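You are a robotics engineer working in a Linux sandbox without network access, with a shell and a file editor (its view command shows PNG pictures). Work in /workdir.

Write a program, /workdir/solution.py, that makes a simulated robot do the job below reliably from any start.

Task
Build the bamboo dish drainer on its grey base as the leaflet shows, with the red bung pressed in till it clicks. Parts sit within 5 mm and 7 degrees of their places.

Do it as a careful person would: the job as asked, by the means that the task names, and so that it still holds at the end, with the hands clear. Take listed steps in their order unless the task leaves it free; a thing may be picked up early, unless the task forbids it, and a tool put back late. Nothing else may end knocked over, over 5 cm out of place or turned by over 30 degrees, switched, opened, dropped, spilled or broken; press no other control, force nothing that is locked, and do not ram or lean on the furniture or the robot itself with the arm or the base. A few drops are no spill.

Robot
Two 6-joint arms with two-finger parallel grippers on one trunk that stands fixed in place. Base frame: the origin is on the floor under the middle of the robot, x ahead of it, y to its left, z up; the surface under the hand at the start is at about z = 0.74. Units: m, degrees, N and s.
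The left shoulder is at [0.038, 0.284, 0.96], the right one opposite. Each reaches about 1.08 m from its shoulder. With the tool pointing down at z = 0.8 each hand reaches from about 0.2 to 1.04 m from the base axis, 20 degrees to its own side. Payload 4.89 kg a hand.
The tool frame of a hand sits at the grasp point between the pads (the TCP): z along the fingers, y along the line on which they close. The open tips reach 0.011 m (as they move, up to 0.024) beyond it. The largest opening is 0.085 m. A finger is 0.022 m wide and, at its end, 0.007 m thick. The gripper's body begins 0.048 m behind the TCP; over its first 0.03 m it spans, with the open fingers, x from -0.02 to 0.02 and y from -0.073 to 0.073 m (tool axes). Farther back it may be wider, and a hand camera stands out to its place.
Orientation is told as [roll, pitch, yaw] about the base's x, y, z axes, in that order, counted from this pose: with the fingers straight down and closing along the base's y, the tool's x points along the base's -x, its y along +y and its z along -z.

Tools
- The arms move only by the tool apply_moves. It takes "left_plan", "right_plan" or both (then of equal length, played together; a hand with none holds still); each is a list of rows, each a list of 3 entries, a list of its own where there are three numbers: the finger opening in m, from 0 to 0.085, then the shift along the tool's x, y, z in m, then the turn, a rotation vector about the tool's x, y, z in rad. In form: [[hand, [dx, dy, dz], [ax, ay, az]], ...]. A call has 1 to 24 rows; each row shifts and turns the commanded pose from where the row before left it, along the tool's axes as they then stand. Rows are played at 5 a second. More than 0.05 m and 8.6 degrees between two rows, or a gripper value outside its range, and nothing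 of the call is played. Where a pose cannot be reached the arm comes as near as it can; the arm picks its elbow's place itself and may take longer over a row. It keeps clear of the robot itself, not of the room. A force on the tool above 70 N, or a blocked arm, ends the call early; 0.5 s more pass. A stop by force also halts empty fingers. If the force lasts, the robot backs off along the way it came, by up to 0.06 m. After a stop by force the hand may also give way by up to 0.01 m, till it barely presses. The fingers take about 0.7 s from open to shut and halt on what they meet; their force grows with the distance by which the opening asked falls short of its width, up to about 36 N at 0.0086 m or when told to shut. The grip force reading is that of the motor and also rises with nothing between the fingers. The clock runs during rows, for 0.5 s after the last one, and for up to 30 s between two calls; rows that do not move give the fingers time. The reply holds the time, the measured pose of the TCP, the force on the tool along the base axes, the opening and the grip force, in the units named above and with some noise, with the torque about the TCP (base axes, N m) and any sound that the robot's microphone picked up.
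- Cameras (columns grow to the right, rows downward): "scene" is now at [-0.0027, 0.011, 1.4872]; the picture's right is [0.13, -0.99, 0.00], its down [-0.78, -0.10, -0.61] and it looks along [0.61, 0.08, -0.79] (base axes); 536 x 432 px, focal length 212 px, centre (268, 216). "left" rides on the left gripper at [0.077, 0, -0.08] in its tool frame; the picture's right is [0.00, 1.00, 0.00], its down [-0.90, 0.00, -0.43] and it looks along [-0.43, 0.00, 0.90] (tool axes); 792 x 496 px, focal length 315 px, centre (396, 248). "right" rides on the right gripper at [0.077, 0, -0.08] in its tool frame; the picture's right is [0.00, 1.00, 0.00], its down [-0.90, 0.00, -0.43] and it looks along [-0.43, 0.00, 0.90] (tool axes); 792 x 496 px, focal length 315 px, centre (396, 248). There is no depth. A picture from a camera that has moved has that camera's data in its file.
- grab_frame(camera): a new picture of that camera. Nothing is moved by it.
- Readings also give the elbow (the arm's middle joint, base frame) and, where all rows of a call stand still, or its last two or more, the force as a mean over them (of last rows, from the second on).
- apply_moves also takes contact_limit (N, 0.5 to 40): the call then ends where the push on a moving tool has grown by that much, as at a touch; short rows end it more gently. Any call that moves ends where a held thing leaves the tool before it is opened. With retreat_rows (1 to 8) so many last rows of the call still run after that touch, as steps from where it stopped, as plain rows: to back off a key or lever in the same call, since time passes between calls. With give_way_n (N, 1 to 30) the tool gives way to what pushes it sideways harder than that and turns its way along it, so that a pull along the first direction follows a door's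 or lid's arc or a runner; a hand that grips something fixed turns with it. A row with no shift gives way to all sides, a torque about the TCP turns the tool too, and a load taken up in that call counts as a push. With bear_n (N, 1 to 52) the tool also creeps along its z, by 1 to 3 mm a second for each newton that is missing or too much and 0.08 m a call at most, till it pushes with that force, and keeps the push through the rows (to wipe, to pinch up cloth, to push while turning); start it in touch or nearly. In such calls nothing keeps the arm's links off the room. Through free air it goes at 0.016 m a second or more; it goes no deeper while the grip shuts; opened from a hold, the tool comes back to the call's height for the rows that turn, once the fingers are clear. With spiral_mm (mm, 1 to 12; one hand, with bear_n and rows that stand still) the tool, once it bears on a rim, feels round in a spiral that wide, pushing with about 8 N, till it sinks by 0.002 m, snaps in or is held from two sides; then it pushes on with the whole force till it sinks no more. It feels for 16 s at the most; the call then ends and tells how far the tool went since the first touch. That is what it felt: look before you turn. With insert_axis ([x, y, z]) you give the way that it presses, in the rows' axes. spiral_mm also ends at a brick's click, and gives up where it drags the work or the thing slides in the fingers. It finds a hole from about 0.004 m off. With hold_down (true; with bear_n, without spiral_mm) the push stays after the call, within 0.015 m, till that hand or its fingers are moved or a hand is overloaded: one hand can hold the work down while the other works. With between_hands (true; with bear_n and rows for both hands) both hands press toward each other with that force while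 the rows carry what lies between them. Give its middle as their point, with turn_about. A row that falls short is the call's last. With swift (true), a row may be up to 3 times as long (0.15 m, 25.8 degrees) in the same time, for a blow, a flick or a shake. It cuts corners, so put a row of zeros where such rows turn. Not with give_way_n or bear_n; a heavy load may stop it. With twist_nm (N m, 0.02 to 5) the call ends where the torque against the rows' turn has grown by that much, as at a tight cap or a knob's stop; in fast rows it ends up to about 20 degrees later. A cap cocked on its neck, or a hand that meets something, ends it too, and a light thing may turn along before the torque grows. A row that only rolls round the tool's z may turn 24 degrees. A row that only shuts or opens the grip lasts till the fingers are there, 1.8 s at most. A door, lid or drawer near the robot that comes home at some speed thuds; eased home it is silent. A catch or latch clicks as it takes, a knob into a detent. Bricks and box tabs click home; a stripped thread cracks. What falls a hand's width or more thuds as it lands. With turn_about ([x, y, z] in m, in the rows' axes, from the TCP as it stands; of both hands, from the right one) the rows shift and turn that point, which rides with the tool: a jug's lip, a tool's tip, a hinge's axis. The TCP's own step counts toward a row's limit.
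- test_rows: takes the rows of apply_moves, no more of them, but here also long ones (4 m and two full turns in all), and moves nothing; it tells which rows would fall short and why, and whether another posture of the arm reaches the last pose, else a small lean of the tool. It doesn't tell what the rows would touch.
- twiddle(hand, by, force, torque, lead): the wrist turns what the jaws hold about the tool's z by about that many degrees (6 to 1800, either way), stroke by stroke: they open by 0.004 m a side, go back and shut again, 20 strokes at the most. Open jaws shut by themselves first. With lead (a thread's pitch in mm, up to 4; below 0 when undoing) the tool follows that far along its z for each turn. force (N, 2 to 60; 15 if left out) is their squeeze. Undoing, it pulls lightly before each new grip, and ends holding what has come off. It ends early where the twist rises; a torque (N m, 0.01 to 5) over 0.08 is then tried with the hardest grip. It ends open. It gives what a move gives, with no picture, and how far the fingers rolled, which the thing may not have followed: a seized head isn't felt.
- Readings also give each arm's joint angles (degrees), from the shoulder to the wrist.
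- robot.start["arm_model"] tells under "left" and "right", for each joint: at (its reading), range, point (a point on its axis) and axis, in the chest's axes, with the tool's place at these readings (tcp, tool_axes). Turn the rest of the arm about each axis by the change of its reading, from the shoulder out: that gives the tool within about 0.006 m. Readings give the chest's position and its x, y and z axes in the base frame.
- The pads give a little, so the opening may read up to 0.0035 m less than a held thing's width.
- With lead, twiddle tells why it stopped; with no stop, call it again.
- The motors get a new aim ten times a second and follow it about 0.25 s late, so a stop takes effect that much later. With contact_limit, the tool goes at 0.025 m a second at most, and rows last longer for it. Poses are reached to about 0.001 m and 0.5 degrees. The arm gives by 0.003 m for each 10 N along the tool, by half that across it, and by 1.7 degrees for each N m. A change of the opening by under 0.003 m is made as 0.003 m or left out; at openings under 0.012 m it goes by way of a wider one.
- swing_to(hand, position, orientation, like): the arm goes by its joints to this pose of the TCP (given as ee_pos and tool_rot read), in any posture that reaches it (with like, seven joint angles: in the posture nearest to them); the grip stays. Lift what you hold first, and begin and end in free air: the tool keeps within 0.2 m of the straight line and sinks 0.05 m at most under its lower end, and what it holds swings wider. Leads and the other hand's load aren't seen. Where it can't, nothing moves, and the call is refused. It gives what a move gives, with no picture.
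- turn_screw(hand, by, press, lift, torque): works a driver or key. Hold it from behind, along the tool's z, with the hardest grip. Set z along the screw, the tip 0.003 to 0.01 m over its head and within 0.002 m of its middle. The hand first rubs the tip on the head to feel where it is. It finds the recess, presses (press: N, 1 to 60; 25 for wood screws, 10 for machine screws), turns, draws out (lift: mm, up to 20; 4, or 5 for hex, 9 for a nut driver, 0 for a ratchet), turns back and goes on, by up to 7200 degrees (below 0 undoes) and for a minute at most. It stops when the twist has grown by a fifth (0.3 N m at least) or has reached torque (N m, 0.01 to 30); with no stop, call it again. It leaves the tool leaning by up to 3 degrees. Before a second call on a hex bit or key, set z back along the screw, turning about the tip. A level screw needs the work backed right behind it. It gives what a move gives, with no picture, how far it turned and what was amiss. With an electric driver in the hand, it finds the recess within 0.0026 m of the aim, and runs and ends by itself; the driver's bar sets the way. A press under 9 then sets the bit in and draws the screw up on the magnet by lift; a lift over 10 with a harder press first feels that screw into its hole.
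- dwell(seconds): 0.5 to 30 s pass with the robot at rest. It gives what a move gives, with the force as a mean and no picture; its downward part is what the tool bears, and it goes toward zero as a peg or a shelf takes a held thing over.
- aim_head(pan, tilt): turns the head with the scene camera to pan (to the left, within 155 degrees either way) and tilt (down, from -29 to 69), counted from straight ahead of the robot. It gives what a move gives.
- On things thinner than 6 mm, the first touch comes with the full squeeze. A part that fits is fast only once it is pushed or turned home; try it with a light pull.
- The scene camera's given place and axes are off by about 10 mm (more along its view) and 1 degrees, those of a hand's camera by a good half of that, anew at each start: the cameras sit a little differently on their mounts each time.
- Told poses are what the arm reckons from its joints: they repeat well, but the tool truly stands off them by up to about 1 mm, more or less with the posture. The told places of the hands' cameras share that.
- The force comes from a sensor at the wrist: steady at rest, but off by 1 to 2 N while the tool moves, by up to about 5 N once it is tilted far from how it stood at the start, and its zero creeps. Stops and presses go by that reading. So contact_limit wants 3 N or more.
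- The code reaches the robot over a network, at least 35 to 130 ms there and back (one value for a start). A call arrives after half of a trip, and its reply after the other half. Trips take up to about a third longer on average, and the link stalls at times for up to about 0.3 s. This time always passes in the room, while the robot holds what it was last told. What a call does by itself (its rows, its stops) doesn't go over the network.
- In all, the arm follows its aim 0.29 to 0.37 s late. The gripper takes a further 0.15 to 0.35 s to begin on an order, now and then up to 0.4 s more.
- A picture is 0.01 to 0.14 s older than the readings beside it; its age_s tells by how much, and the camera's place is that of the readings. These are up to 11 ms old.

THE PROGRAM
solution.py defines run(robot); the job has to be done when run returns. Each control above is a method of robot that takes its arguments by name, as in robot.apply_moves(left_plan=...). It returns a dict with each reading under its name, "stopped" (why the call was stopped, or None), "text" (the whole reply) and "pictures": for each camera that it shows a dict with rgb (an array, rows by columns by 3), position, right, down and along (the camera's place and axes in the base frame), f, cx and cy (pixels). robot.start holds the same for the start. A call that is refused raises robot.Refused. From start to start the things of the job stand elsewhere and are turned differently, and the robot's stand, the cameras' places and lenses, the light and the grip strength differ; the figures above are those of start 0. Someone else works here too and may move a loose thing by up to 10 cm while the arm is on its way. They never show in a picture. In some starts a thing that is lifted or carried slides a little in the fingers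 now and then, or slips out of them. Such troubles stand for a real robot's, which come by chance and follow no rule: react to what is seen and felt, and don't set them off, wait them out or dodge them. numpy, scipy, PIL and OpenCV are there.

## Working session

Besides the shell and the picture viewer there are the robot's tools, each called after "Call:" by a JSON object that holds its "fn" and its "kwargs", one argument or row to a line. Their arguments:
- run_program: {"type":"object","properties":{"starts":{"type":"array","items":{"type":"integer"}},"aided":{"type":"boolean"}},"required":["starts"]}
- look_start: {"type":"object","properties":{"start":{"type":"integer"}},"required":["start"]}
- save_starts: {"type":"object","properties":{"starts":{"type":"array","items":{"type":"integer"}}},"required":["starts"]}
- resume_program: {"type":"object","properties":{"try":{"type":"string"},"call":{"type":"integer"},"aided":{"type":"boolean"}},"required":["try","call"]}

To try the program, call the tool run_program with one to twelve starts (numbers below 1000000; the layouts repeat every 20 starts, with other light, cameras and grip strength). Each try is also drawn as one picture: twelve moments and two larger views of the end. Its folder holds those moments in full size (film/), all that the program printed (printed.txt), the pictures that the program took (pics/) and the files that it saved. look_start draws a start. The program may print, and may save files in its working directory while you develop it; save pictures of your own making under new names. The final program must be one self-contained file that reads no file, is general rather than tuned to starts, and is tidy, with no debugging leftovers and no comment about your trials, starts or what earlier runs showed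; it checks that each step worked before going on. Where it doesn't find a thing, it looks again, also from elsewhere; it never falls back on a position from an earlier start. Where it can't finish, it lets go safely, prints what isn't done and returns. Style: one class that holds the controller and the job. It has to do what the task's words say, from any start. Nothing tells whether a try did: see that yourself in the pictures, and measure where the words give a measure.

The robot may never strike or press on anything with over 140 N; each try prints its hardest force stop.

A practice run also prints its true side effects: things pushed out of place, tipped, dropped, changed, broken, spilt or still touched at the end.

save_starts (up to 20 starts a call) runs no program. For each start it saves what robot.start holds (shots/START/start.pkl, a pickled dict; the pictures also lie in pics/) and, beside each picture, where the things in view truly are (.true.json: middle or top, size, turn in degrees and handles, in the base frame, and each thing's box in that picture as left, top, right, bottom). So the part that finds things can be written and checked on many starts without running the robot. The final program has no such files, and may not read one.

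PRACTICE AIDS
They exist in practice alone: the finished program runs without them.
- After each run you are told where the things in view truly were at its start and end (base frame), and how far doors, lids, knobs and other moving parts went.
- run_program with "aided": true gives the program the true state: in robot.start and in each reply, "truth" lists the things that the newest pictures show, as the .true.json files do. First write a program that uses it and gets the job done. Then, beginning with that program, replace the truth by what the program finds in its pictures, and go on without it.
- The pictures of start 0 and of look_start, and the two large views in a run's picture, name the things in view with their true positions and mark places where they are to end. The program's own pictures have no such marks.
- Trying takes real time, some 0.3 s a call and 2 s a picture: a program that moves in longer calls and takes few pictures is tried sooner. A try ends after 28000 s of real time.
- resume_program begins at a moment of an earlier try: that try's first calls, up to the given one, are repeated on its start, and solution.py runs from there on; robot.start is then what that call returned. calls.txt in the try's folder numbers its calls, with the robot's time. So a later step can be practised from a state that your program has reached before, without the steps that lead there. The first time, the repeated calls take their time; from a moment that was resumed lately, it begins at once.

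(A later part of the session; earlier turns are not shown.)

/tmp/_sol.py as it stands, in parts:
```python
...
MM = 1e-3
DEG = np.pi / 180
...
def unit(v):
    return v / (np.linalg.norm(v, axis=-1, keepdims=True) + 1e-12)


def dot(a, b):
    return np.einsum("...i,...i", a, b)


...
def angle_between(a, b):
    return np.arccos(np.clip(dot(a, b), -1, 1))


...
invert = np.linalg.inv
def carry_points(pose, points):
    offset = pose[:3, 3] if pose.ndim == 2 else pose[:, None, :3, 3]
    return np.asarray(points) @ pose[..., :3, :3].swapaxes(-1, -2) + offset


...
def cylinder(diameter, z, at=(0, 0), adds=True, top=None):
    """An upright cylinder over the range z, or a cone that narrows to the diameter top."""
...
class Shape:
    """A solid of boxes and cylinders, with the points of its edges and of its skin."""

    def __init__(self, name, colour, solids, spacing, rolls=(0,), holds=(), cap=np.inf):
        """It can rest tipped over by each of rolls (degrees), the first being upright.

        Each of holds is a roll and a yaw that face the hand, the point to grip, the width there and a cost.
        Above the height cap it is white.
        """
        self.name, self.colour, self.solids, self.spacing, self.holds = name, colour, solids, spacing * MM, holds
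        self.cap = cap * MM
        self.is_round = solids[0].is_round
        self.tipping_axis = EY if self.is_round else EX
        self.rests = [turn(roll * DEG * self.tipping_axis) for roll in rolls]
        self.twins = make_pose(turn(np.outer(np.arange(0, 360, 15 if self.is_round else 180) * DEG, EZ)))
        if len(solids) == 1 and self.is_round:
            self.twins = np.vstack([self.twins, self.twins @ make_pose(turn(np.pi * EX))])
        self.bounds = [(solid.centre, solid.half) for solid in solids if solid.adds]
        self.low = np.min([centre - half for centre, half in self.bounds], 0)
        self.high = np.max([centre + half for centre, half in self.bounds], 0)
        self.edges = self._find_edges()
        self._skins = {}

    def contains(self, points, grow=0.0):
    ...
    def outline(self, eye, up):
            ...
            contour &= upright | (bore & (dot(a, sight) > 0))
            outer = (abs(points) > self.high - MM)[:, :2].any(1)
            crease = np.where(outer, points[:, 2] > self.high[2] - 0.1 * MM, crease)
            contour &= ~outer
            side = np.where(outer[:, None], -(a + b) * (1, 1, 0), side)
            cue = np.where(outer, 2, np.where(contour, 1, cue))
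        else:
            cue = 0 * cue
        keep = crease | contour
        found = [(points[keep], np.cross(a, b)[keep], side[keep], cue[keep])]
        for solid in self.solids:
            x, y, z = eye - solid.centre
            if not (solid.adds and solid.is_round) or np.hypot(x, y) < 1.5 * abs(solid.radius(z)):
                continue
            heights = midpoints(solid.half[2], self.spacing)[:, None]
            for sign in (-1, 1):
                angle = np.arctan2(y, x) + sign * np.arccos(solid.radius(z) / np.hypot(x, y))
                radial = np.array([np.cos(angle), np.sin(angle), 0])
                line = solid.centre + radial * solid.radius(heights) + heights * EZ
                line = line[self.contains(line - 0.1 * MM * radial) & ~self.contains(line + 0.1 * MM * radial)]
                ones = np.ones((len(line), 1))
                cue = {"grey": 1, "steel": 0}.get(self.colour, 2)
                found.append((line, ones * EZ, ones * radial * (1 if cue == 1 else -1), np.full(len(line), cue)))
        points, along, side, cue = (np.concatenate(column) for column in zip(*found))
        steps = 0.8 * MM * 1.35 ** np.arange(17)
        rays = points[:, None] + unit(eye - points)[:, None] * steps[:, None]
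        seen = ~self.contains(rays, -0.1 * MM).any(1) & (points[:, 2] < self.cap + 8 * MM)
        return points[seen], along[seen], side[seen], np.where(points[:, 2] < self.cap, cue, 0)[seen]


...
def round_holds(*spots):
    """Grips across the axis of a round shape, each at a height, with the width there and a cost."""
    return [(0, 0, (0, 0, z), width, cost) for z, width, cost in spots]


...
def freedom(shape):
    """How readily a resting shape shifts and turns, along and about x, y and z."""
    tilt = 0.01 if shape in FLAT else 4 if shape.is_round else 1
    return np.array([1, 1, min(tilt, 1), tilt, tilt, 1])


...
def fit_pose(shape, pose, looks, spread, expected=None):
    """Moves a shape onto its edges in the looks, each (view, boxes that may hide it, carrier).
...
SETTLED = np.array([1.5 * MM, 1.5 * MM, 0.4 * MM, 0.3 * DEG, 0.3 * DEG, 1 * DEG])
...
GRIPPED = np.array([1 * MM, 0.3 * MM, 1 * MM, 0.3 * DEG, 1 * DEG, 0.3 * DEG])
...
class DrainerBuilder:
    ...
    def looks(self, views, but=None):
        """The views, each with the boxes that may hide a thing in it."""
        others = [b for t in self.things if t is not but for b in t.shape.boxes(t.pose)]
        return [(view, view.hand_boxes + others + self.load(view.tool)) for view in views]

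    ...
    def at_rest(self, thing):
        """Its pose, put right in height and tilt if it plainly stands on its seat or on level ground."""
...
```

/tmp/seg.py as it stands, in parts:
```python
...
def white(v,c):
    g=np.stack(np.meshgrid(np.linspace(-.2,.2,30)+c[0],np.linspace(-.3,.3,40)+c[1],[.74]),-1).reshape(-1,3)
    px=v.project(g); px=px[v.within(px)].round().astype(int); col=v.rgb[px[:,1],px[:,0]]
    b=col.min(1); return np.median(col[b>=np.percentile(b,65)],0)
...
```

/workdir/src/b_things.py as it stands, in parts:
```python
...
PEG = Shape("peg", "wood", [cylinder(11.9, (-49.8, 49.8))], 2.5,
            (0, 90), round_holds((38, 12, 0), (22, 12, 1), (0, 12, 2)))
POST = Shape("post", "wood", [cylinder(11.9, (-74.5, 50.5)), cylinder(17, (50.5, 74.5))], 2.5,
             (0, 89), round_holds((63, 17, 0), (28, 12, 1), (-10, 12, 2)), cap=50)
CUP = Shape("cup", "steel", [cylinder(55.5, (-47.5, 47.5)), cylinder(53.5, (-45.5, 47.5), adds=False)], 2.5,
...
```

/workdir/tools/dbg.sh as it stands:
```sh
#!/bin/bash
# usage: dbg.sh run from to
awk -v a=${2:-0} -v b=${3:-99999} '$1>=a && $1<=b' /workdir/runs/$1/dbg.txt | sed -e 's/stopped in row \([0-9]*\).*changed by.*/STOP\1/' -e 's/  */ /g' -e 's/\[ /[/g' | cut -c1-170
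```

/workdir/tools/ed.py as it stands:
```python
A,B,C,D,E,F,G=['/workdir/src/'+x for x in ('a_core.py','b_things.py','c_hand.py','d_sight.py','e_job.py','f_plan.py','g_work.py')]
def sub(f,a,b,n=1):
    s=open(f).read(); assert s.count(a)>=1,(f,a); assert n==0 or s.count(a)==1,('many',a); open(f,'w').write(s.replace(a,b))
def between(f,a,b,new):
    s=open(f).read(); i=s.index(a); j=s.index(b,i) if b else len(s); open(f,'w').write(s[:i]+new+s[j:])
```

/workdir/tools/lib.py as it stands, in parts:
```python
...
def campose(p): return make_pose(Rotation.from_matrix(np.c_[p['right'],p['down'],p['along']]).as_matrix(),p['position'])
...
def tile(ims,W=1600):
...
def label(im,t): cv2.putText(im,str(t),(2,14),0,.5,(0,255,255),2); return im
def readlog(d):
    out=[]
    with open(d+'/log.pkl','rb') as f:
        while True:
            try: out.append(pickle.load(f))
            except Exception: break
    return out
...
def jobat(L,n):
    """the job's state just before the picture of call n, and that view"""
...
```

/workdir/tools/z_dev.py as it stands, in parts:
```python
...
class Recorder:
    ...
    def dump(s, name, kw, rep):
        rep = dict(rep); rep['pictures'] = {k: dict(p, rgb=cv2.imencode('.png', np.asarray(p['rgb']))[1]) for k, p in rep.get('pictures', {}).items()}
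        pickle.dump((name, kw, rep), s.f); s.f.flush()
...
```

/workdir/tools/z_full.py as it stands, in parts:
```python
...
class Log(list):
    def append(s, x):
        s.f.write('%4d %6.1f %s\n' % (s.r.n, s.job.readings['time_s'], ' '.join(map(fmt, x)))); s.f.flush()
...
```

View /workdir/v/pp.png

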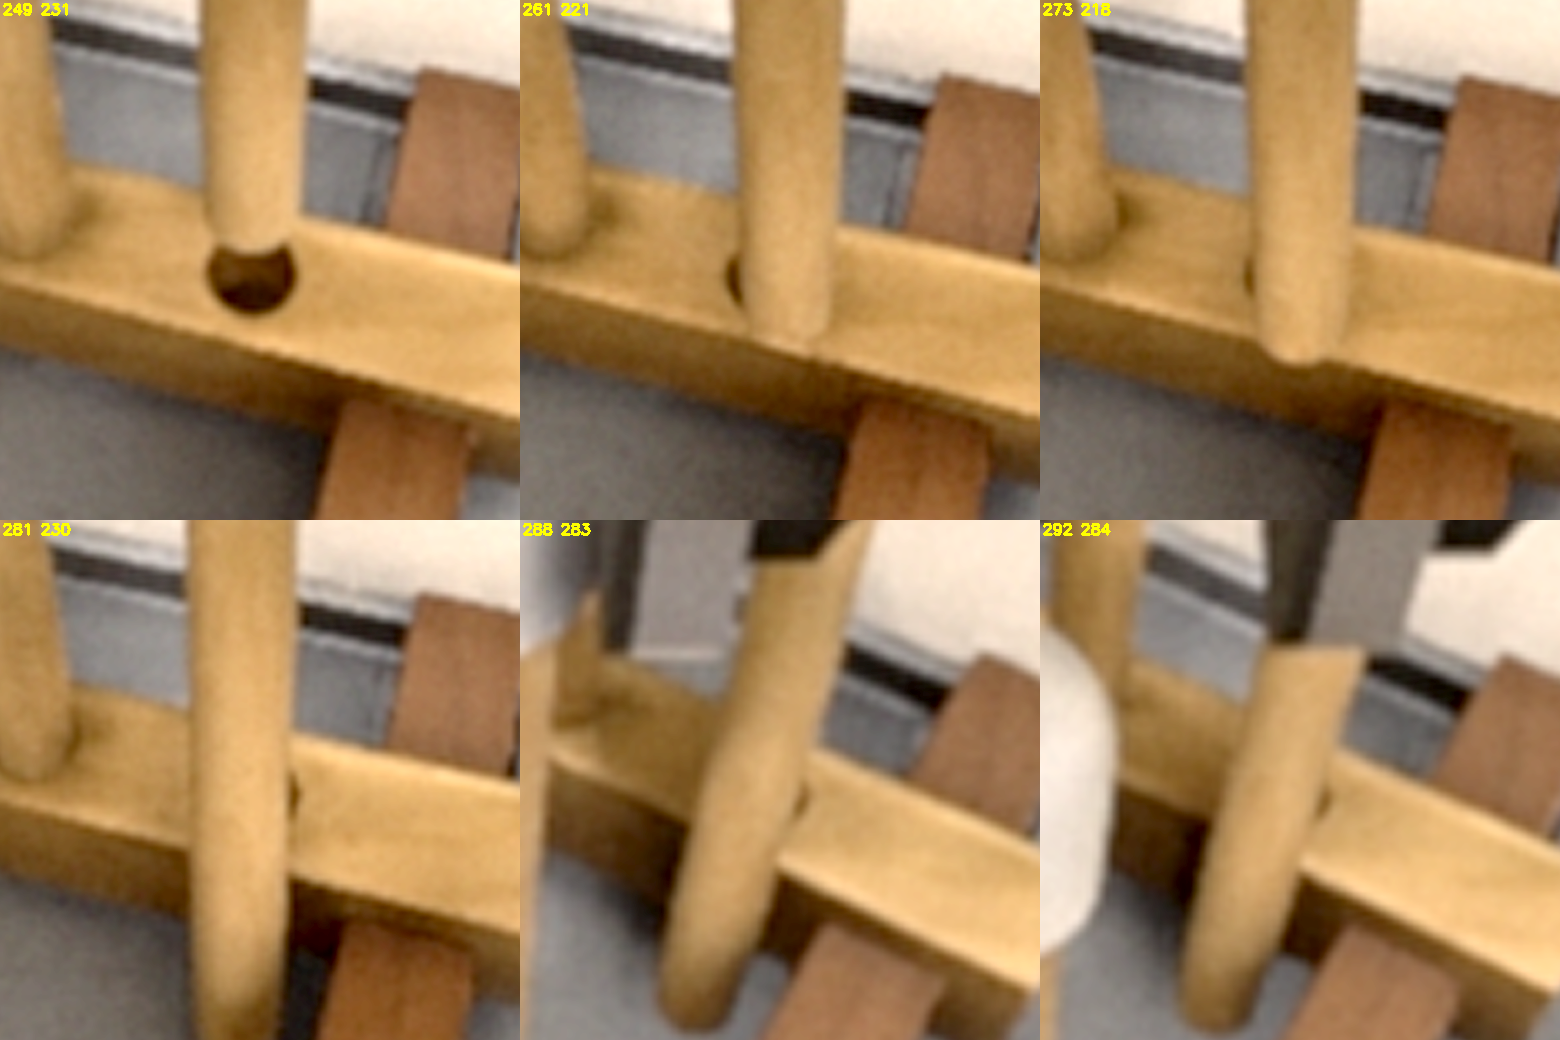

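```bash
cd /workdir; cat > /tmp/st.py <<'E'
import glob,re,collections
res=collections.defaultdict(list)
for d in sorted(glob.glob('runs/01[01]_*')):
    cur=None
    for l in open(d+'/dbg.txt'):
        w=l.split()
        if w[2]=='plan':
            if cur: res[cur['k']].append(cur)
            name=l.split('plan ')[1]; k=[x for x in ('STAGE','bung','foot','rail','peg','post','cup') if x in name][0]
            cur=dict(k=k,run=d[5:],n=w[0],aims=[],leans=re.findall(r'lean +(\d+)',l),h=[])
        elif cur and w[2]=='aim': cur['aims'].append(l.split('aim')[1].strip())
        elif cur and w[2]=='press': cur['h'].append(re.sub(' +',' ',l.split('press')[1].split('stopped')[0].strip()))
    if cur: res[cur['k']].append(cur)
for k,v in res.items():
    v=[c for c in v if c['aims']]
    print(k,len(v),collections.Counter(len(c['aims']) for c in v))
    if k in('peg','post'):
        for c in v:
            if len(c['aims'])>1: print('   ',c['run'],c['n'],c['leans'],c['aims'][:4],c['h'][:2])
E
python3 /tmp/st.py
```

```text
bung 7 Counter({1: 7})
foot 14 Counter({1: 14})
rail 14 Counter({1: 12, 2: 2})
peg 70 Counter({1: 69, 3: 1})
    011_start6 98 ['15', '15'] ['[0. 0. 0.]', '[ 0.  -0.5  0. ]', '[ 0.   -0.75  0.  ]'] ['7 [-0.11 0.47 16.64 0.03 -0.16 0.21] [0.2, 0.3, 0.7]', '10 [-0.01 0.47 16.64 0.03 -0.16 0.21] [0.0, 0.2, 1.2]']
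post 14 Counter({1: 13, 13: 1})
    011_start12 242 ['15', '15'] ['[0. 0. 0.]', '[-0.5  0.   0. ]', '[-0.25 -0.75  0.  ]', '[0.25 1.   0.  ]'] ['7 [ 0.09 -0.27 15.3 -0.13 0.07 0.03] [0.2, 1.2, 1.0]', '10 [ 0.49 -0.07 15.3 -0.07 -0.12 0.03] [0.4, 0.9, 1.6]']
cup 8 Counter({1: 8})
STAGE 0 Counter()
```

```bash
cd /workdir; cat > /tmp/ch.py <<'E'
exec(open('/workdir/tools/lib.py').read())
# closest views of peg tops / lying peg ends
ims=[]
for r in ('010_start5','011_start6','011_start14','011_start1'):
    L=readlog('runs/'+r); out=[]
    for n in range(len(L)):
        if L[n][0]!='grab_frame' or 'snap' not in L[n][2]: continue
        sn=L[n][2]['snap']; p=list(L[n][2]['pictures'].values())[0]
        if sn['told'] is None or not sn['things']: continue
        tool=campose(p)@invert(sn['told'][sn['hand']]); cam=tool@sn['mounts'][sn['hand']]
        for nm,po in sn['things']:
            if nm!='peg': continue
            e=carry_points(po,[0,0,.05*np.sign(po[2,2])]); l=carry_points(invert(cam),e)
            if l[2]<.03: continue
            uv=l[:2]/l[2]*p['f']+[p['cx'],p['cy']]
            ang=angle_between(unit(cam[:3,3]-e),po[:3,2]*np.sign(po[2,2]))/DEG
            if 30<uv[0]<760 and 60<uv[1]<460 and ang>50: out.append((l[2],n,uv,p,ang))
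    for z,n,uv,p,ang in sorted(out,key=lambda o:o[0])[:3]:
        rgb=cv2.imdecode(p['rgb'],1); k=390/(.026/z*p['f'])
        M=np.array([[-k,0,195+k*uv[0]],[0,-k,195+k*uv[1]]])
        im=cv2.warpAffine(rgb,M,(390,390),flags=cv2.INTER_CUBIC)[...,::-1]
        ims.append(label(np.ascontiguousarray(im),'%s %d %.0f %.0f'%(r[2:],n,z*1000,ang)))
cv2.imwrite('v/b.png',tile(ims,1560))
E
python3 /tmp/ch.py
```

```text
(no output)
```

View /workdir/v/b.png

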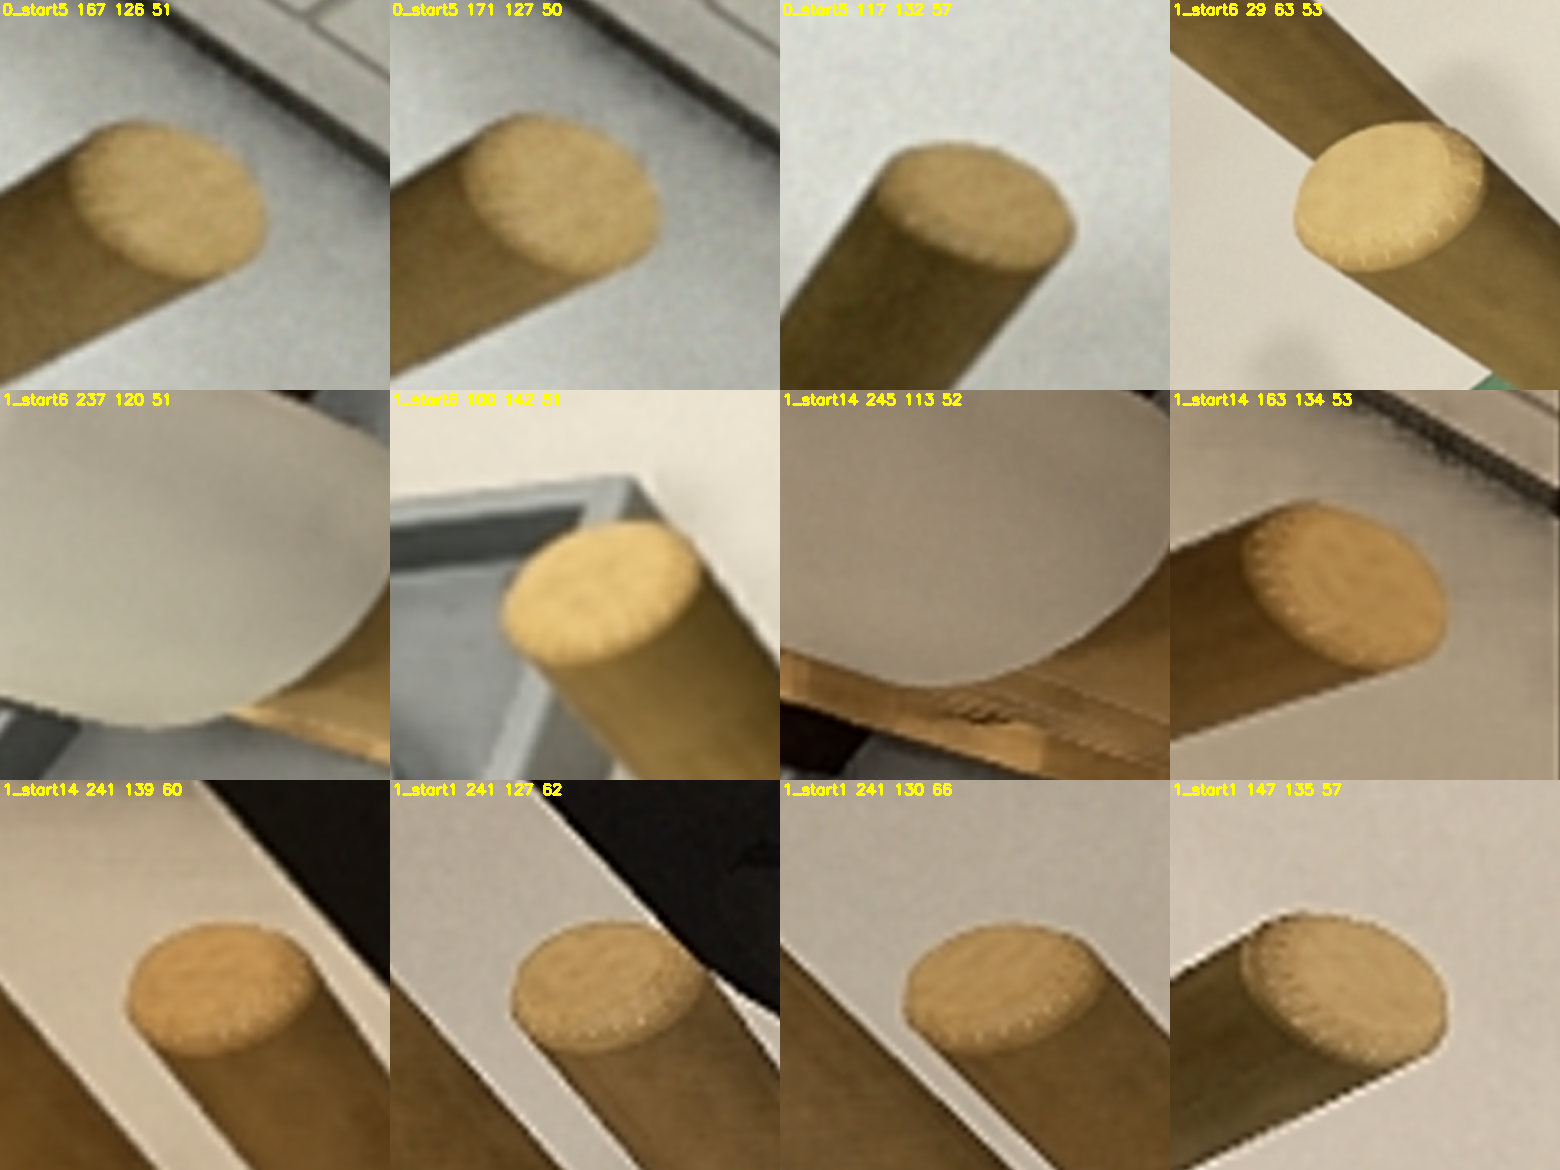

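```bash
cd /workdir; cat > /tmp/e.py <<'E'
exec(open('/workdir/tools/ed.py').read())
sub(A,'''rolls=(0,), holds=(), cap=np.inf):''','''rolls=(0,), holds=(), cap=np.inf, bevel=0):''')
sub(A,'''        Above the height cap it is white.
''','''        Above the height cap it is white. Its ridges are cut back by bevel.
''')
sub(A,'''        self.cap = cap * MM
''','''        self.cap, self.bevel = cap * MM, bevel * MM
''')
sub(A,'''        keep = crease | contour
        found =''','''        keep = crease | contour
        sheer = contour & (abs(dot(a, sight)) > abs(dot(b, sight)))
        points = points + self.bevel * np.where(sheer[:, None], a, b) * (points[:, 2:] < self.cap)
        found =''')
sub(A,'''        seen = ~self.contains(rays, -0.1 * MM).any(1)''','''        seen = ~self.contains(rays, -0.1 * MM - self.bevel).any(1)''')
E
python3 /tmp/e.py; cat > /tmp/bv.py <<'E'
exec(open('/workdir/tools/lib.py').read())
G=[];E=[]
for d in sorted(glob.glob('runs/011_*')):
    L=readlog(d); prev=None
    for n in range(len(L)):
        if L[n][0]!='grab_frame' or 'snap' not in L[n][2]: continue
        sn=L[n][2]['snap']; h=sn['held']
        if h and h[0] in('peg','post') and prev is None:
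            job,v=jobat(L,n); G.append((h[0],job.held.pose,v))
        prev=h
pickle.dump([(a,p,v.tool) for a,p,v in G],open('/tmp/x.pkl','wb'))
for c in (0,.6,1.0,1.3,1.6):
  for half in (49.8,50.2):
    S={'peg':Shape("peg","wood",[cylinder(11.9,(-half,half))],2.5,bevel=c),'post':Shape("post","wood",[cylinder(11.9,(-24.7-half,50.5)),cylinder(17,(50.5,74.5))],2.5,cap=50,bevel=c)}
    for k in S:
        R=[]
        for a,p,v in G:
            if a!=k: continue
            f=fit_pose(S[k],p,[(v,v.hand_boxes,v.tool)],GRIPPED)
            tip=np.array([0,0,S[k].low[2] if (v.tool@p)[2,2]>0 else S[k].high[2]])
            dv=v.tool[:3,:3]@(carry_points(f.pose,tip)-carry_points(p,tip)); ex=unit(v.tool[:3,0]*(1,1,0))
            R.append((f.share,f.support,dv@ex*1000,dv@v.tool[:3,1]*1000,dv[2]*1000))
        R=np.array(R); print(c,half,k,len(R),'mean',R.mean(0),'med',np.median(R,0),'sd',R.std(0),'min sup',np.sort(R[:,1])[:3])
E
OMP_NUM_THREADS=1 python3 /tmp/bv.py
```

```text
0 49.8 peg 70 mean [ 0.81  0.62 -0.63 -0.01  0.12] med [ 0.83  0.73 -0.7  -0.    0.13] sd [0.08 0.2  0.51 0.18 0.25] min sup [0.21 0.23 0.23]
0 49.8 post 14 mean [ 0.92  0.83 -0.43  0.14 -0.03] med [ 0.91  0.83 -0.34  0.16 -0.03] sd [0.04 0.05 0.57 0.27 0.24] min sup [0.77 0.77 0.78]
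0 50.2 peg 70 mean [ 0.8   0.6  -0.75 -0.01 -0.06] med [ 0.83  0.71 -0.92 -0.02 -0.02] sd [0.08 0.21 0.61 0.18 0.27] min sup [0.06 0.13 0.18]
0 50.2 post 14 mean [ 0.92  0.83 -0.54  0.14  0.  ] med [ 0.91  0.82 -0.47  0.15 -0.01] sd [0.04 0.05 0.56 0.28 0.24] min sup [0.76 0.77 0.77]
0.6 49.8 peg 70 mean [ 0.83  0.66 -0.41 -0.    0.35] med [ 0.84  0.73 -0.46  0.    0.34] sd [0.06 0.16 0.41 0.17 0.24] min sup [0.28 0.35 0.35]
0.6 49.8 post 14 mean [ 0.91  0.82 -0.26  0.15 -0.06] med [ 0.91  0.81 -0.18  0.16 -0.06] sd [0.04 0.05 0.59 0.27 0.24] min sup [0.75 0.76 0.77]
0.6 50.2 peg 70 mean [ 0.82  0.65 -0.58 -0.    0.18] med [ 0.83  0.73 -0.61  0.    0.2 ] sd [0.06 0.18 0.47 0.18 0.26] min sup [0.18 0.24 0.29]
0.6 50.2 post 14 mean [ 0.91  0.82 -0.37  0.14 -0.04] med [ 0.91  0.8  -0.29  0.15 -0.04] sd [0.04 0.05 0.57 0.27 0.24] min sup [0.75 0.77 0.77]
1.0 49.8 peg 70 mean [ 0.83  0.67 -0.24  0.    0.5 ] med [ 0.84  0.74 -0.26  0.01  0.53] sd [0.06 0.16 0.37 0.17 0.23] min sup [0.25 0.27 0.32]
1.0 49.8 post 14 mean [ 0.91  0.82 -0.14  0.15 -0.08] med [ 0.91  0.81 -0.06  0.16 -0.09] sd [0.04 0.05 0.6  0.27 0.24] min sup [0.74 0.77 0.77]
1.0 50.2 peg 70 mean [ 0.83  0.67 -0.42 -0.    0.34] med [ 0.84  0.74 -0.46  0.    0.35] sd [0.06 0.15 0.43 0.18 0.25] min sup [0.28 0.34 0.36]
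1.0 50.2 post 14 mean [ 0.91  0.82 -0.26  0.15 -0.06] med [ 0.91  0.81 -0.17  0.16 -0.07] sd [0.04 0.05 0.59 0.27 0.25] min sup [0.74 0.76 0.77]
1.3 49.8 peg 70 mean [ 0.83  0.67 -0.1   0.    0.6 ] med [ 0.83  0.73 -0.1   0.01  0.64] sd [0.06 0.15 0.38 0.17 0.23] min sup [0.27 0.32 0.36]
1.3 49.8 post 14 mean [ 0.91  0.81 -0.06  0.15 -0.1 ] med [ 0.9   0.8   0.02  0.16 -0.11] sd [0.04 0.05 0.6  0.26 0.25] min sup [0.74 0.74 0.75]
1.3 50.2 peg 70 mean [ 0.83  0.68 -0.3   0.    0.45] med [ 0.84  0.73 -0.32  0.    0.45] sd [0.05 0.15 0.38 0.17 0.24] min sup [0.26 0.31 0.32]
1.3 50.2 post 14 mean [ 0.91  0.82 -0.18  0.15 -0.08] med [ 0.9   0.81 -0.09  0.16 -0.09] sd [0.04 0.05 0.59 0.27 0.24] min sup [0.74 0.76 0.76]
1.6 49.8 peg 70 mean [0.83 0.67 0.06 0.01 0.69] med [0.83 0.72 0.04 0.02 0.73] sd [0.06 0.14 0.4  0.17 0.22] min sup [0.27 0.29 0.36]
1.6 49.8 post 14 mean [ 0.9   0.81  0.03  0.15 -0.11] med [ 0.9   0.81  0.11  0.17 -0.12] sd [0.04 0.05 0.61 0.26 0.25] min sup [0.73 0.74 0.75]
1.6 50.2 peg 70 mean [ 0.84  0.68 -0.15  0.    0.55] med [ 0.84  0.74 -0.16  0.01  0.57] sd [0.06 0.15 0.38 0.17 0.24] min sup [0.25 0.27 0.3 ]
1.6 50.2 post 14 mean [ 0.9   0.81 -0.08  0.15 -0.09] med [ 0.9   0.81  0.    0.16 -0.1 ] sd [0.04 0.05 0.6  0.27 0.25] min sup [0.74 0.74 0.75]
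```

```bash
cd /workdir; cat > /tmp/e.py <<'E'
exec(open('/workdir/tools/ed.py').read())
sub(A,'''        sheer = contour & (abs(dot(a, sight)) > abs(dot(b, sight)))
        points = points + self.bevel * np.where(sheer[:, None], a, b) * (points[:, 2:] < self.cap)
''','''        radial = np.where(contour, abs(dot(a, sight)) > abs(dot(b, sight)), KK)[:, None]
        points = points + self.bevel * (radial * a + (1 - radial) * b) * (points[:, 2:] < self.cap)
''')
E
python3 /tmp/e.py; cat > /tmp/bv.py <<'E'
exec(open('/workdir/tools/lib.py').read())
G=[];E=[]
for d in sorted(glob.glob('runs/011_*')):
    L=readlog(d); prev=None
    for n in range(len(L)):
        if L[n][0]!='grab_frame' or 'snap' not in L[n][2]: continue
        sn=L[n][2]['snap']; h=sn['held']
        if h and h[0] in('peg',) and prev is None:
            job,v=jobat(L,n); G.append((h[0],job.held.pose,v))
        if prev and prev[0]=='peg' and not h:
            job,v=jobat(L,n); t=job.things[-1]; E.append((job.at_rest(t),job.looks([v],t)))
        prev=h
for KK in (0,.25,.5,1):
  for c,half in ((1.2,50),(1.5,50),):
    S=Shape("peg","wood",[cylinder(11.9,(-half,half))],2.5,bevel=c)
    R=[]
    for a,p,v in G:
            f=fit_pose(S,p,[(v,v.hand_boxes,v.tool)],GRIPPED)
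            tip=np.array([0,0,S.low[2] if (v.tool@p)[2,2]>0 else S.high[2]])
            dv=v.tool[:3,:3]@(carry_points(f.pose,tip)-carry_points(p,tip)); ex=unit(v.tool[:3,0]*(1,1,0))
            R.append((f.share,f.support,dv@ex*1000,dv@v.tool[:3,1]*1000,dv[2]*1000))
    R=np.array(R); print(KK,c,half,len(R),'mean',R.mean(0),'sd',R.std(0),'min sup',np.sort(R[:,1])[:3])
    R=[]
    for p,lk in E:
        f=fit_pose(S,p,lk,SETTLED*freedom(S)); v=lk[0][0]; ex=unit(v.tool[:3,0]*(1,1,0)); dv=(f.pose-p)[:3,3]
        R.append((f.share,f.support,dv@ex*1000,dv@v.tool[:3,1]*1000,dv[2]*1000))
    R=np.array(R); print('    left',len(R),'mean',R.mean(0),'sd',R.std(0),'min sup',np.sort(R[:,1])[:3])
E
OMP_NUM_THREADS=1 python3 /tmp/bv.py
```

```text
0 1.2 50 70 mean [ 0.83  0.67 -0.24  0.    0.5 ] sd [0.06 0.15 0.37 0.17 0.24] min sup [0.25 0.26 0.32]
    left 70 mean [ 0.87  0.73  0.24 -0.22  0.01] sd [0.07 0.12 0.3  0.28 0.04] min sup [0.45 0.48 0.51]
0 1.5 50 70 mean [ 0.83  0.68 -0.1   0.    0.59] sd [0.06 0.14 0.38 0.17 0.23] min sup [0.27 0.31 0.34]
    left 70 mean [ 0.87  0.73  0.12 -0.22  0.03] sd [0.07 0.12 0.32 0.28 0.04] min sup [0.44 0.49 0.5 ]
0.25 1.2 50 70 mean [ 0.76  0.45 -0.28  0.01  0.35] sd [0.06 0.1  0.38 0.17 0.22] min sup [0.25 0.25 0.28]
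    left 70 mean [ 0.87  0.7   0.25 -0.22 -0.02] sd [0.08 0.15 0.29 0.28 0.04] min sup [0.4  0.41 0.43]
0.25 1.5 50 70 mean [ 0.75  0.44 -0.18  0.01  0.34] sd [0.07 0.15 0.39 0.16 0.21] min sup [0.03 0.07 0.14]
    left 70 mean [ 0.89  0.75  0.13 -0.22 -0.01] sd [0.07 0.12 0.33 0.28 0.04] min sup [0.44 0.49 0.5 ]
0.5 1.2 50 70 mean [ 0.79  0.59 -0.27  0.01  0.27] sd [0.07 0.18 0.4  0.16 0.23] min sup [0.02 0.17 0.19]
    left 70 mean [ 0.89  0.76  0.24 -0.22 -0.01] sd [0.07 0.13 0.3  0.28 0.04] min sup [0.47 0.47 0.5 ]
0.5 1.5 50 70 mean [ 0.79  0.59 -0.16  0.01  0.32] sd [0.07 0.17 0.41 0.16 0.28] min sup [0.12 0.13 0.26]
    left 70 mean [ 0.89  0.75  0.12 -0.22  0.02] sd [0.07 0.14 0.32 0.28 0.04] min sup [0.33 0.44 0.48]
1 1.2 50 70 mean [ 0.76  0.49 -0.24  0.01  0.34] sd [0.08 0.16 0.44 0.16 0.22] min sup [0.16 0.17 0.2 ]
    left 70 mean [ 0.85  0.63  0.33 -0.22  0.01] sd [0.07 0.15 0.33 0.28 0.04] min sup [0.36 0.41 0.41]
1 1.5 50 70 mean [ 0.74  0.45 -0.19  0.01  0.28] sd [0.09 0.2  0.41 0.16 0.22] min sup [0.02 0.08 0.09]
    left 70 mean [ 0.8   0.46  0.22 -0.22  0.02] sd [0.07 0.12 0.38 0.28 0.04] min sup [0.22 0.22 0.25]
```

```bash
cd /workdir; cat > /tmp/e.py <<'E'
exec(open('/workdir/tools/ed.py').read())
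sub(A,'''        radial = np.where(contour, abs(dot(a, sight)) > abs(dot(b, sight)), KK)[:, None]
        points = points + self.bevel * (radial * a + (1 - radial) * b) * (points[:, 2:] < self.cap)
''','''        sheer = contour & (abs(dot(a, sight)) > abs(dot(b, sight)))
        points = points + self.bevel * np.where(sheer[:, None], a, b) * (points[:, 2:] < self.cap)
''')
sub(B,'''round_holds((38, 12, 0), (22, 12, 1), (0, 12, 2)))''','''round_holds((38, 12, 0), (22, 12, 1), (0, 12, 2)), bevel=1.3)''')
sub(B,'''(-10, 12, 2)), cap=50)''','''(-10, 12, 2)), cap=50, bevel=1.3)''')
E
python3 /tmp/e.py; cat > /tmp/st.py <<'E'
import glob,re,collections,numpy as np
np.set_printoptions(precision=2,suppress=True,linewidth=200)
res=collections.defaultdict(list)
for d in sorted(glob.glob('runs/011_*')):
    for l in open(d+'/dbg.txt'):
        w=l.split()
        if w[2] in('review','grip') and int(w[5])>=30: res[w[2],w[3]].append((float(w[4]),int(w[5]),d[9:],w[0]))
for k,v in sorted(res.items()):
    s=np.array([x[0] for x in v]); print(k,len(v),np.percentile(s,[1,5,25,50,75]),sorted(v)[:7])
E
python3 /tmp/st.py
```

```text
('grip', 'bung') 13 [0.56 0.58 0.62 0.79 0.87] [(0.56, 153, 'start1', '36'), (0.6, 148, 'start12', '36'), (0.61, 141, 'start7', '51'), (0.62, 150, 'start0', '37'), (0.69, 141, 'start7', '34'), (0.71, 78, 'start17', '34'), (0.79, 98, 'start1', '49')]
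('grip', 'cup') 9 [0.6  0.6  0.66 0.68 0.75] [(0.6, 245, 'start12', '311'), (0.61, 245, 'start12', '313'), (0.66, 236, 'start17', '252'), (0.67, 239, 'start0', '327'), (0.68, 251, 'start6', '233'), (0.7, 250, 'start12', '299'), (0.75, 228, 'start7', '263')]
('grip', 'foot') 21 [0.72 0.74 0.83 0.93 0.95] [(0.72, 149, 'start0', '76'), (0.74, 139, 'start0', '120'), (0.74, 139, 'start0', '98'), (0.74, 140, 'start0', '87'), (0.75, 148, 'start0', '109'), (0.83, 314, 'start17', '60'), (0.88, 200, 'start0', '65')]
('grip', 'peg') 79 [0.64 0.7  0.81 0.84 0.87] [(0.56, 83, 'start17', '171'), (0.66, 85, 'start17', '182'), (0.68, 76, 'start6', '155'), (0.69, 85, 'start17', '184'), (0.7, 86, 'start17', '197'), (0.73, 76, 'start6', '188'), (0.75, 77, 'start0', '241')]
('grip', 'post') 16 [0.85 0.86 0.88 0.91 0.94] [(0.85, 120, 'start12', '273'), (0.86, 118, 'start17', '241'), (0.86, 120, 'start12', '261'), (0.87, 118, 'start12', '288'), (0.88, 118, 'start7', '252'), (0.89, 118, 'start7', '241'), (0.9, 118, 'start0', '296')]
('grip', 'rail') 14 [0.92 0.94 0.98 0.98 0.99] [(0.91, 306, 'start6', '82'), (0.95, 279, 'start1', '96'), (0.95, 307, 'start6', '71'), (0.98, 241, 'start7', '100'), (0.98, 273, 'start1', '85'), (0.98, 287, 'start17', '104'), (0.98, 359, 'start7', '113')]
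('review', 'base') 291 [0.61 0.68 0.8  0.87 0.91] [(0.52, 314, 'start12', '299'), (0.56, 441, 'start12', '306'), (0.6, 760, 'start0', '49'), (0.61, 419, 'start17', '93'), (0.61, 472, 'start12', '101'), (0.62, 346, 'start6', '49'), (0.62, 354, 'start12', '311')]
('review', 'bung') 32 [0.43 0.68 0.74 0.81 0.87] [(0.34, 193, 'start7', '38'), (0.64, 176, 'start7', '46'), (0.71, 159, 'start1', '43'), (0.72, 169, 'start1', '30'), (0.72, 344, 'start12', '323'), (0.73, 119, 'start14', '41'), (0.73, 120, 'start1', '56')]
('review', 'cup') 24 [0.21 0.59 0.67 0.73 0.79] [(0.09, 232, 'start0', '313'), (0.59, 197, 'start12', '303'), (0.61, 232, 'start0', '322'), (0.63, 251, 'start17', '247'), (0.65, 194, 'start0', '331'), (0.65, 232, 'start6', '228'), (0.67, 194, 'start12', '306')]
('review', 'foot') 129 [0.8  0.81 0.96 0.99 1.  ] [(0.8, 186, 'start0', '113'), (0.8, 186, 'start0', '115'), (0.8, 186, 'start0', '91'), (0.81, 186, 'start0', '102'), (0.81, 186, 'start0', '124'), (0.81, 186, 'start0', '80'), (0.81, 186, 'start0', '82')]
('review', 'mat') 2 [0.86 0.86 0.89 0.91 0.93] [(0.86, 578, 'start14', '122'), (0.96, 625, 'start12', '79')]
('review', 'peg') 339 [0.49 0.64 0.79 0.87 0.92] [(0.27, 284, 'start14', '122'), (0.44, 33, 'start14', '174'), (0.48, 30, 'start12', '202'), (0.49, 36, 'start12', '204'), (0.49, 37, 'start1', '119'), (0.55, 50, 'start12', '209'), (0.55, 51, 'start0', '192')]
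('review', 'post') 56 [0.64 0.81 0.88 0.96 0.98] [(0.51, 295, 'start12', '323'), (0.74, 100, 'start12', '281'), (0.8, 98, 'start12', '292'), (0.81, 98, 'start6', '226'), (0.81, 280, 'start6', '243'), (0.82, 98, 'start6', '215'), (0.82, 284, 'start12', '323')]
('review', 'rack') 1 [0.9 0.9 0.9 0.9 0.9] [(0.9, 2254, 'start0', '320')]
('review', 'rail') 233 [0.93 0.96 0.99 1.   1.  ] [(0.91, 317, 'start6', '243'), (0.93, 153, 'start12', '227'), (0.93, 177, 'start14', '112'), (0.94, 124, 'start0', '278'), (0.94, 406, 'start12', '323'), (0.95, 126, 'start12', '231'), (0.95, 149, 'start0', '274')]
```

```bash
cd /workdir; tools/dbg.sh 011_start0 56 150 | grep -v "review base\|review rail"
```

```text
 58 145.6 review bung 0.74 119 [-0.06 -0.35 -0.13 0.16 -0.15 0. ]
 58 145.6 plan foot 1 left c0.0 w18 open [32, 32] at [580.16 415.9 760. ] | lean 0 roll -15 | lean 0 roll 4
 60 153.6 review foot 0.99 250 [0.08 0.67 -0.19 -0.04 0.04 0.01]
 65 161.6 grip foot 0.88 200 [0.04 0. 2.99 0.02 -0.09 0.17]
 65 161.6 aim [0. 0. 0.]
 66 166.2 press 7 [0.24 0.29 -0.16 0.07 -0.21 -0.09] [0.1, -0.4, 0.2] STOP16
 69 169.1 review foot 0.98 250 [0.41 -0.08 -0.11 0.06 0.18 -0.15]
 69 169.1 plan STAGE foot left c45.2 w18 open [32, 32] at [579.98 363.54 760. ] | lean 0 roll -9 | lean 0 roll -67
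 71 175.9 review foot 0.82 186 [0.54 0.92 -0.25 -0.01 0.13 -0.01]
 76 185.3 grip foot 0.72 149 [0.26 0.06 5.16 0.01 0.32 0.15]
 77 189.3 press 3 [0.59 0.04 0.79 0.22 -0.09 -0.15] [-0.5, -0.3, 0.5] STOP13
 80 192.4 review foot 0.81 186 [0.4 -0.31 -0.18 0.08 0. -0.17]
 80 192.4 plan STAGE foot left c46.5 w18 open [32, 32] at [454.67 102.81 751.82] | lean 0 roll -67 | lean 0 roll -67
 82 197.8 review foot 0.81 186 [-0.2 0.1 0.08 -0. -0.01 -0.01]
 87 203.9 grip foot 0.74 140 [0.46 0.08 0.55 0.01 0.25 0.18]
 88 208.4 press 3 [0.21 -0.26 -0.55 0.15 0.01 -0.18] [-0.4, -0.1, 0.2] STOP13
 91 211.3 review foot 0.80 186 [-0.2 -0.18 -0.35 0.21 -0. -0.17]
 91 211.3 plan STAGE foot left c46.0 w18 open [32, 32] at [454.08 102.93 751.65] | lean 0 roll -67 | lean 0 roll -67
 93 217.4 review foot 0.81 186 [-0.03 0.03 0.03 -0.04 0. -0. ]
 98 223.8 grip foot 0.74 139 [0.06 0.08 0.27 0.01 -0.11 0.18]
 99 228.0 press 3 [0.51 0.18 -0.19 -0.11 0.01 -0.18] [-0.1, -0.4, 0.5] STOP13
 102 230.9 review foot 0.81 186 [0.36 -0.18 -0.27 0.13 0. -0.18]
 102 230.9 plan STAGE foot left c46.6 w18 open [32, 32] at [454.64 102.93 751.73] | lean 0 roll -67 | lean 0 roll -67
 104 237.6 review foot 0.82 186 [-0.01 -0.08 0.03 0. -0. -0. ]
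 109 243.8 grip foot 0.75 148 [0.45 0.08 0.17 0.02 -0.06 0.18]
 110 248.1 press 3 [0.11 0.16 -0.4 -0.06 0.02 -0.18] [-0.4, -0.1, -0.5] STOP13
 113 251.0 review foot 0.80 186 [-0.38 -0.28 -0.11 0.06 -0. -0.17]
 113 251.0 plan STAGE foot left c47.2 w18 open [32, 32] at [453.89 102.84 751.89] | lean 0 roll -67 | lean 0 roll -82
 115 258.2 review foot 0.80 186 [0.15 0.14 -0.06 0.06 0. 0. ]
 120 265.0 grip foot 0.74 139 [0.27 0.08 0.46 0.02 0.19 0.18]
 121 269.0 press 3 [0.36 0.51 -0.23 0.19 -0.03 0.02] [-0.5, -0.2, -0.3] None
 124 271.9 review foot 0.81 186 [-0.51 -0.01 -0.27 0.17 -0.05 0.03]
 124 271.9 plan STAGE foot left c47.3 w18 open [32, 32] at [463.64 103.06 751.73] | lean 0 roll -80 | lean 0 roll -65
 126 278.9 review foot 0.82 186 [0.45 0.06 -0.04 -0.09 0.03 -0.03]
 129 283.7 TROUBLE the foot has left the fingers
 137 300.2 review bung 0.84 358 [-0.32 0.53 0.12 -0.4 0.09 -0. ]
 137 300.2 foot 0.93 1105 [464.68 103.14 751.21][-0.01 0.01 1. ] right
 137 300.2 plan foot 2 left c4.1 w18 open [32, 32] at [464.68 103.14 752. ] | lean 0 roll -82 | lean 0 roll 22
 140 310.3 review foot 0.95 250 [-1.12 -0.2 -0.29 0.24 -0.11 0.06]
 145 320.1 grip foot 0.95 213 [0.64 0.02 0.24 0.07 -0.24 0.12]
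 145 320.1 aim [0. 0. 0.]
 146 324.6 press 7 [0.3 -0.38 -0.84 0.12 0.04 0.08] [-0.8, 0.2, 3.1] None
 149 327.5 review foot 0.99 250 [0.58 -0.98 -0.35 0.08 0.06 -0.01]
 149 327.5 plan far rail left c0.1 w20 open [34, 34] at [600.34 467.99 761. ] | lean 0 roll -20 | lean 0 roll -77
```

```bash
cd /workdir; tools/dbg.sh 011_start14 108 135 | grep -v "review base\|review rail"; tools/dbg.sh 011_start9 | tail -32
```

```text
 109 259.2 review peg 0.70 54 [0.14 -0.14 0.01 -0.09 0.01 -0.01]
 109 259.2 review peg 0.79 95 [0.44 -0.53 -0.01 -0.19 -0.16 -0. ]
 109 259.2 plan far peg 1 left c1.4 w12 open [26, 26] at [612.25 167.74 809.89] | lean 10 roll -58 | lean 0 roll 71
 112 268.1 review foot 0.97 92 [0.02 -0.53 -0.11 0.01 0.04 0.17]
 112 268.1 review peg 0.56 83 [-2.62 -9.38 0.91 7.03 -4.39 0.61]
 112 268.1 review peg 0.98 63 [-0.74 -0.51 -0.07 0.17 0.43 -0. ]
 115 274.8 TROUBLE the fingers have missed the peg
 122 286.3 review mat 0.86 578 [1.76 -0.63 -0. -0. 0. 0. ]
 122 286.3 review foot 0.97 436 [-0.37 0.53 0.01 0.04 0.03 -0.03]
 122 286.3 review peg 0.27 284 [0.19 -0.08 0.02 -0.24 0.75 0.05]
 122 286.3 review peg 0.89 285 [0.4 0.1 0.07 -0.02 -0.61 0. ]
 122 286.3 peg 0.81 284 [622.21 172.24 810.39][-0.01 0. 1. ] left
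 122 286.3 plan far peg 3 right c1.0 w12 open [26, 26] at [534.56 -285.37 798.87] | lean 0 roll 7 | lean 0 roll 27
 125 294.0 review peg 0.98 96 [-0.21 0.14 0.04 -0.05 -0.21 0. ]
 130 304.9 grip peg 0.87 82 [0.1 0.02 -0.07 0.05 -0.51 0. ]
 130 304.9 review peg 0.75 35 [-0.03 -0.03 -0. -0.11 -0.09 -0. ]
 130 304.9 aim [0. 0. 0.]
 131 309.6 press 7 [0.61 -0.7 -0.7 0.3 -0.08 -0.28] [-0.5, -0.2, 3.4] None
 134 313.0 review peg 0.84 57 [-0.17 -0.6 -0.03 0.48 0.3 0. ]
 134 313.0 review peg 0.91 95 [0.05 -0.64 0.02 0.17 -0.45 0. ]
 134 313.0 plan far peg 4 right c0.0 w12 open [26, 26] at [536.46 -335.44 798.87] | lean 0 roll -2 | lean 0 roll 29
 20 42.9 mat 0.87 758 [499.03 343.13 739.52][0. -0. 1.] left
 20 42.9 rail 0.99 1435 [499.51 369.18 759.48][0. 0. 1.] left
 20 42.9 rail 0.97 1331 [499.52 421.54 759.54][0. -0.03 1. ] left
 20 42.9 foot 0.97 728 [479.65 265.04 757.73][-0. -0. 1.] left
 20 42.9 foot 0.97 714 [479.67 317.02 757.91][-0. 0.01 1. ] left
 27 73.8 review base 0.93 2115 [0.41 0.1 -0. -0. 0. -0. ]
 27 73.8 rack 0.63 1944 [455.85 -344.04 739.61][0. -0. 1.] right
 27 73.8 peg 0.99 291 [567.68 -410.41 798.25][-0. 0. 1.] right
 27 73.8 peg 1.00 287 [511.4 -314.51 798.14][-0. -0. 1.] right
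 27 73.8 peg 1.00 283 [515.77 -364.36 797.93][-0. -0. 1.] right
 27 73.8 peg 1.00 282 [559.42 -310.5 798. ][-0.01 -0. 1. ] right
 27 73.8 peg 0.99 288 [563.55 -360.45 798.11][-0. 0. 1.] right
 27 73.8 peg 0.99 281 [519.96 -414.33 797.93][-0. 0. 1.] right
 27 73.8 peg 0.98 285 [507.38 -264.56 798.82][-0. -0.01 1. ] right
 27 73.8 peg 0.97 289 [555.25 -260.59 798.78][-0.01 -0. 1. ] right
 27 73.8 peg 0.89 344 [611.45 -356.6 797.65][-0. 0. 1.] right
 27 73.8 peg 0.91 307 [607.26 -306.72 797.39][-0. 0. 1.] right
 27 73.8 post 0.91 390 [615.55 -406.3 822.84][-0. 0. 1.] right
 27 73.8 post 0.94 336 [603.22 -256.74 822.41][-0. -0. 1.] right
 27 73.8 bung 0.86 268 [457.59 -353.04 756.22][-0.03 -0.01 1. ] right
 27 73.8 cup 0.88 658 [352.72 -391.55 791.64][-0.25 -0.02 0.97] right
 27 73.8 TROUBLE there is no way to grip a bung
 28 95.3 TROUBLE there is no way to grip a bung
 29 108.4 TROUBLE there is no way to grip a bung
 30 121.7 TROUBLE there is no way to grip a bung
 31 135.4 TROUBLE there is no way to grip a bung
 32 149.4 TROUBLE there is no way to grip a bung
 33 163.2 TROUBLE there is no way to grip a bung
```

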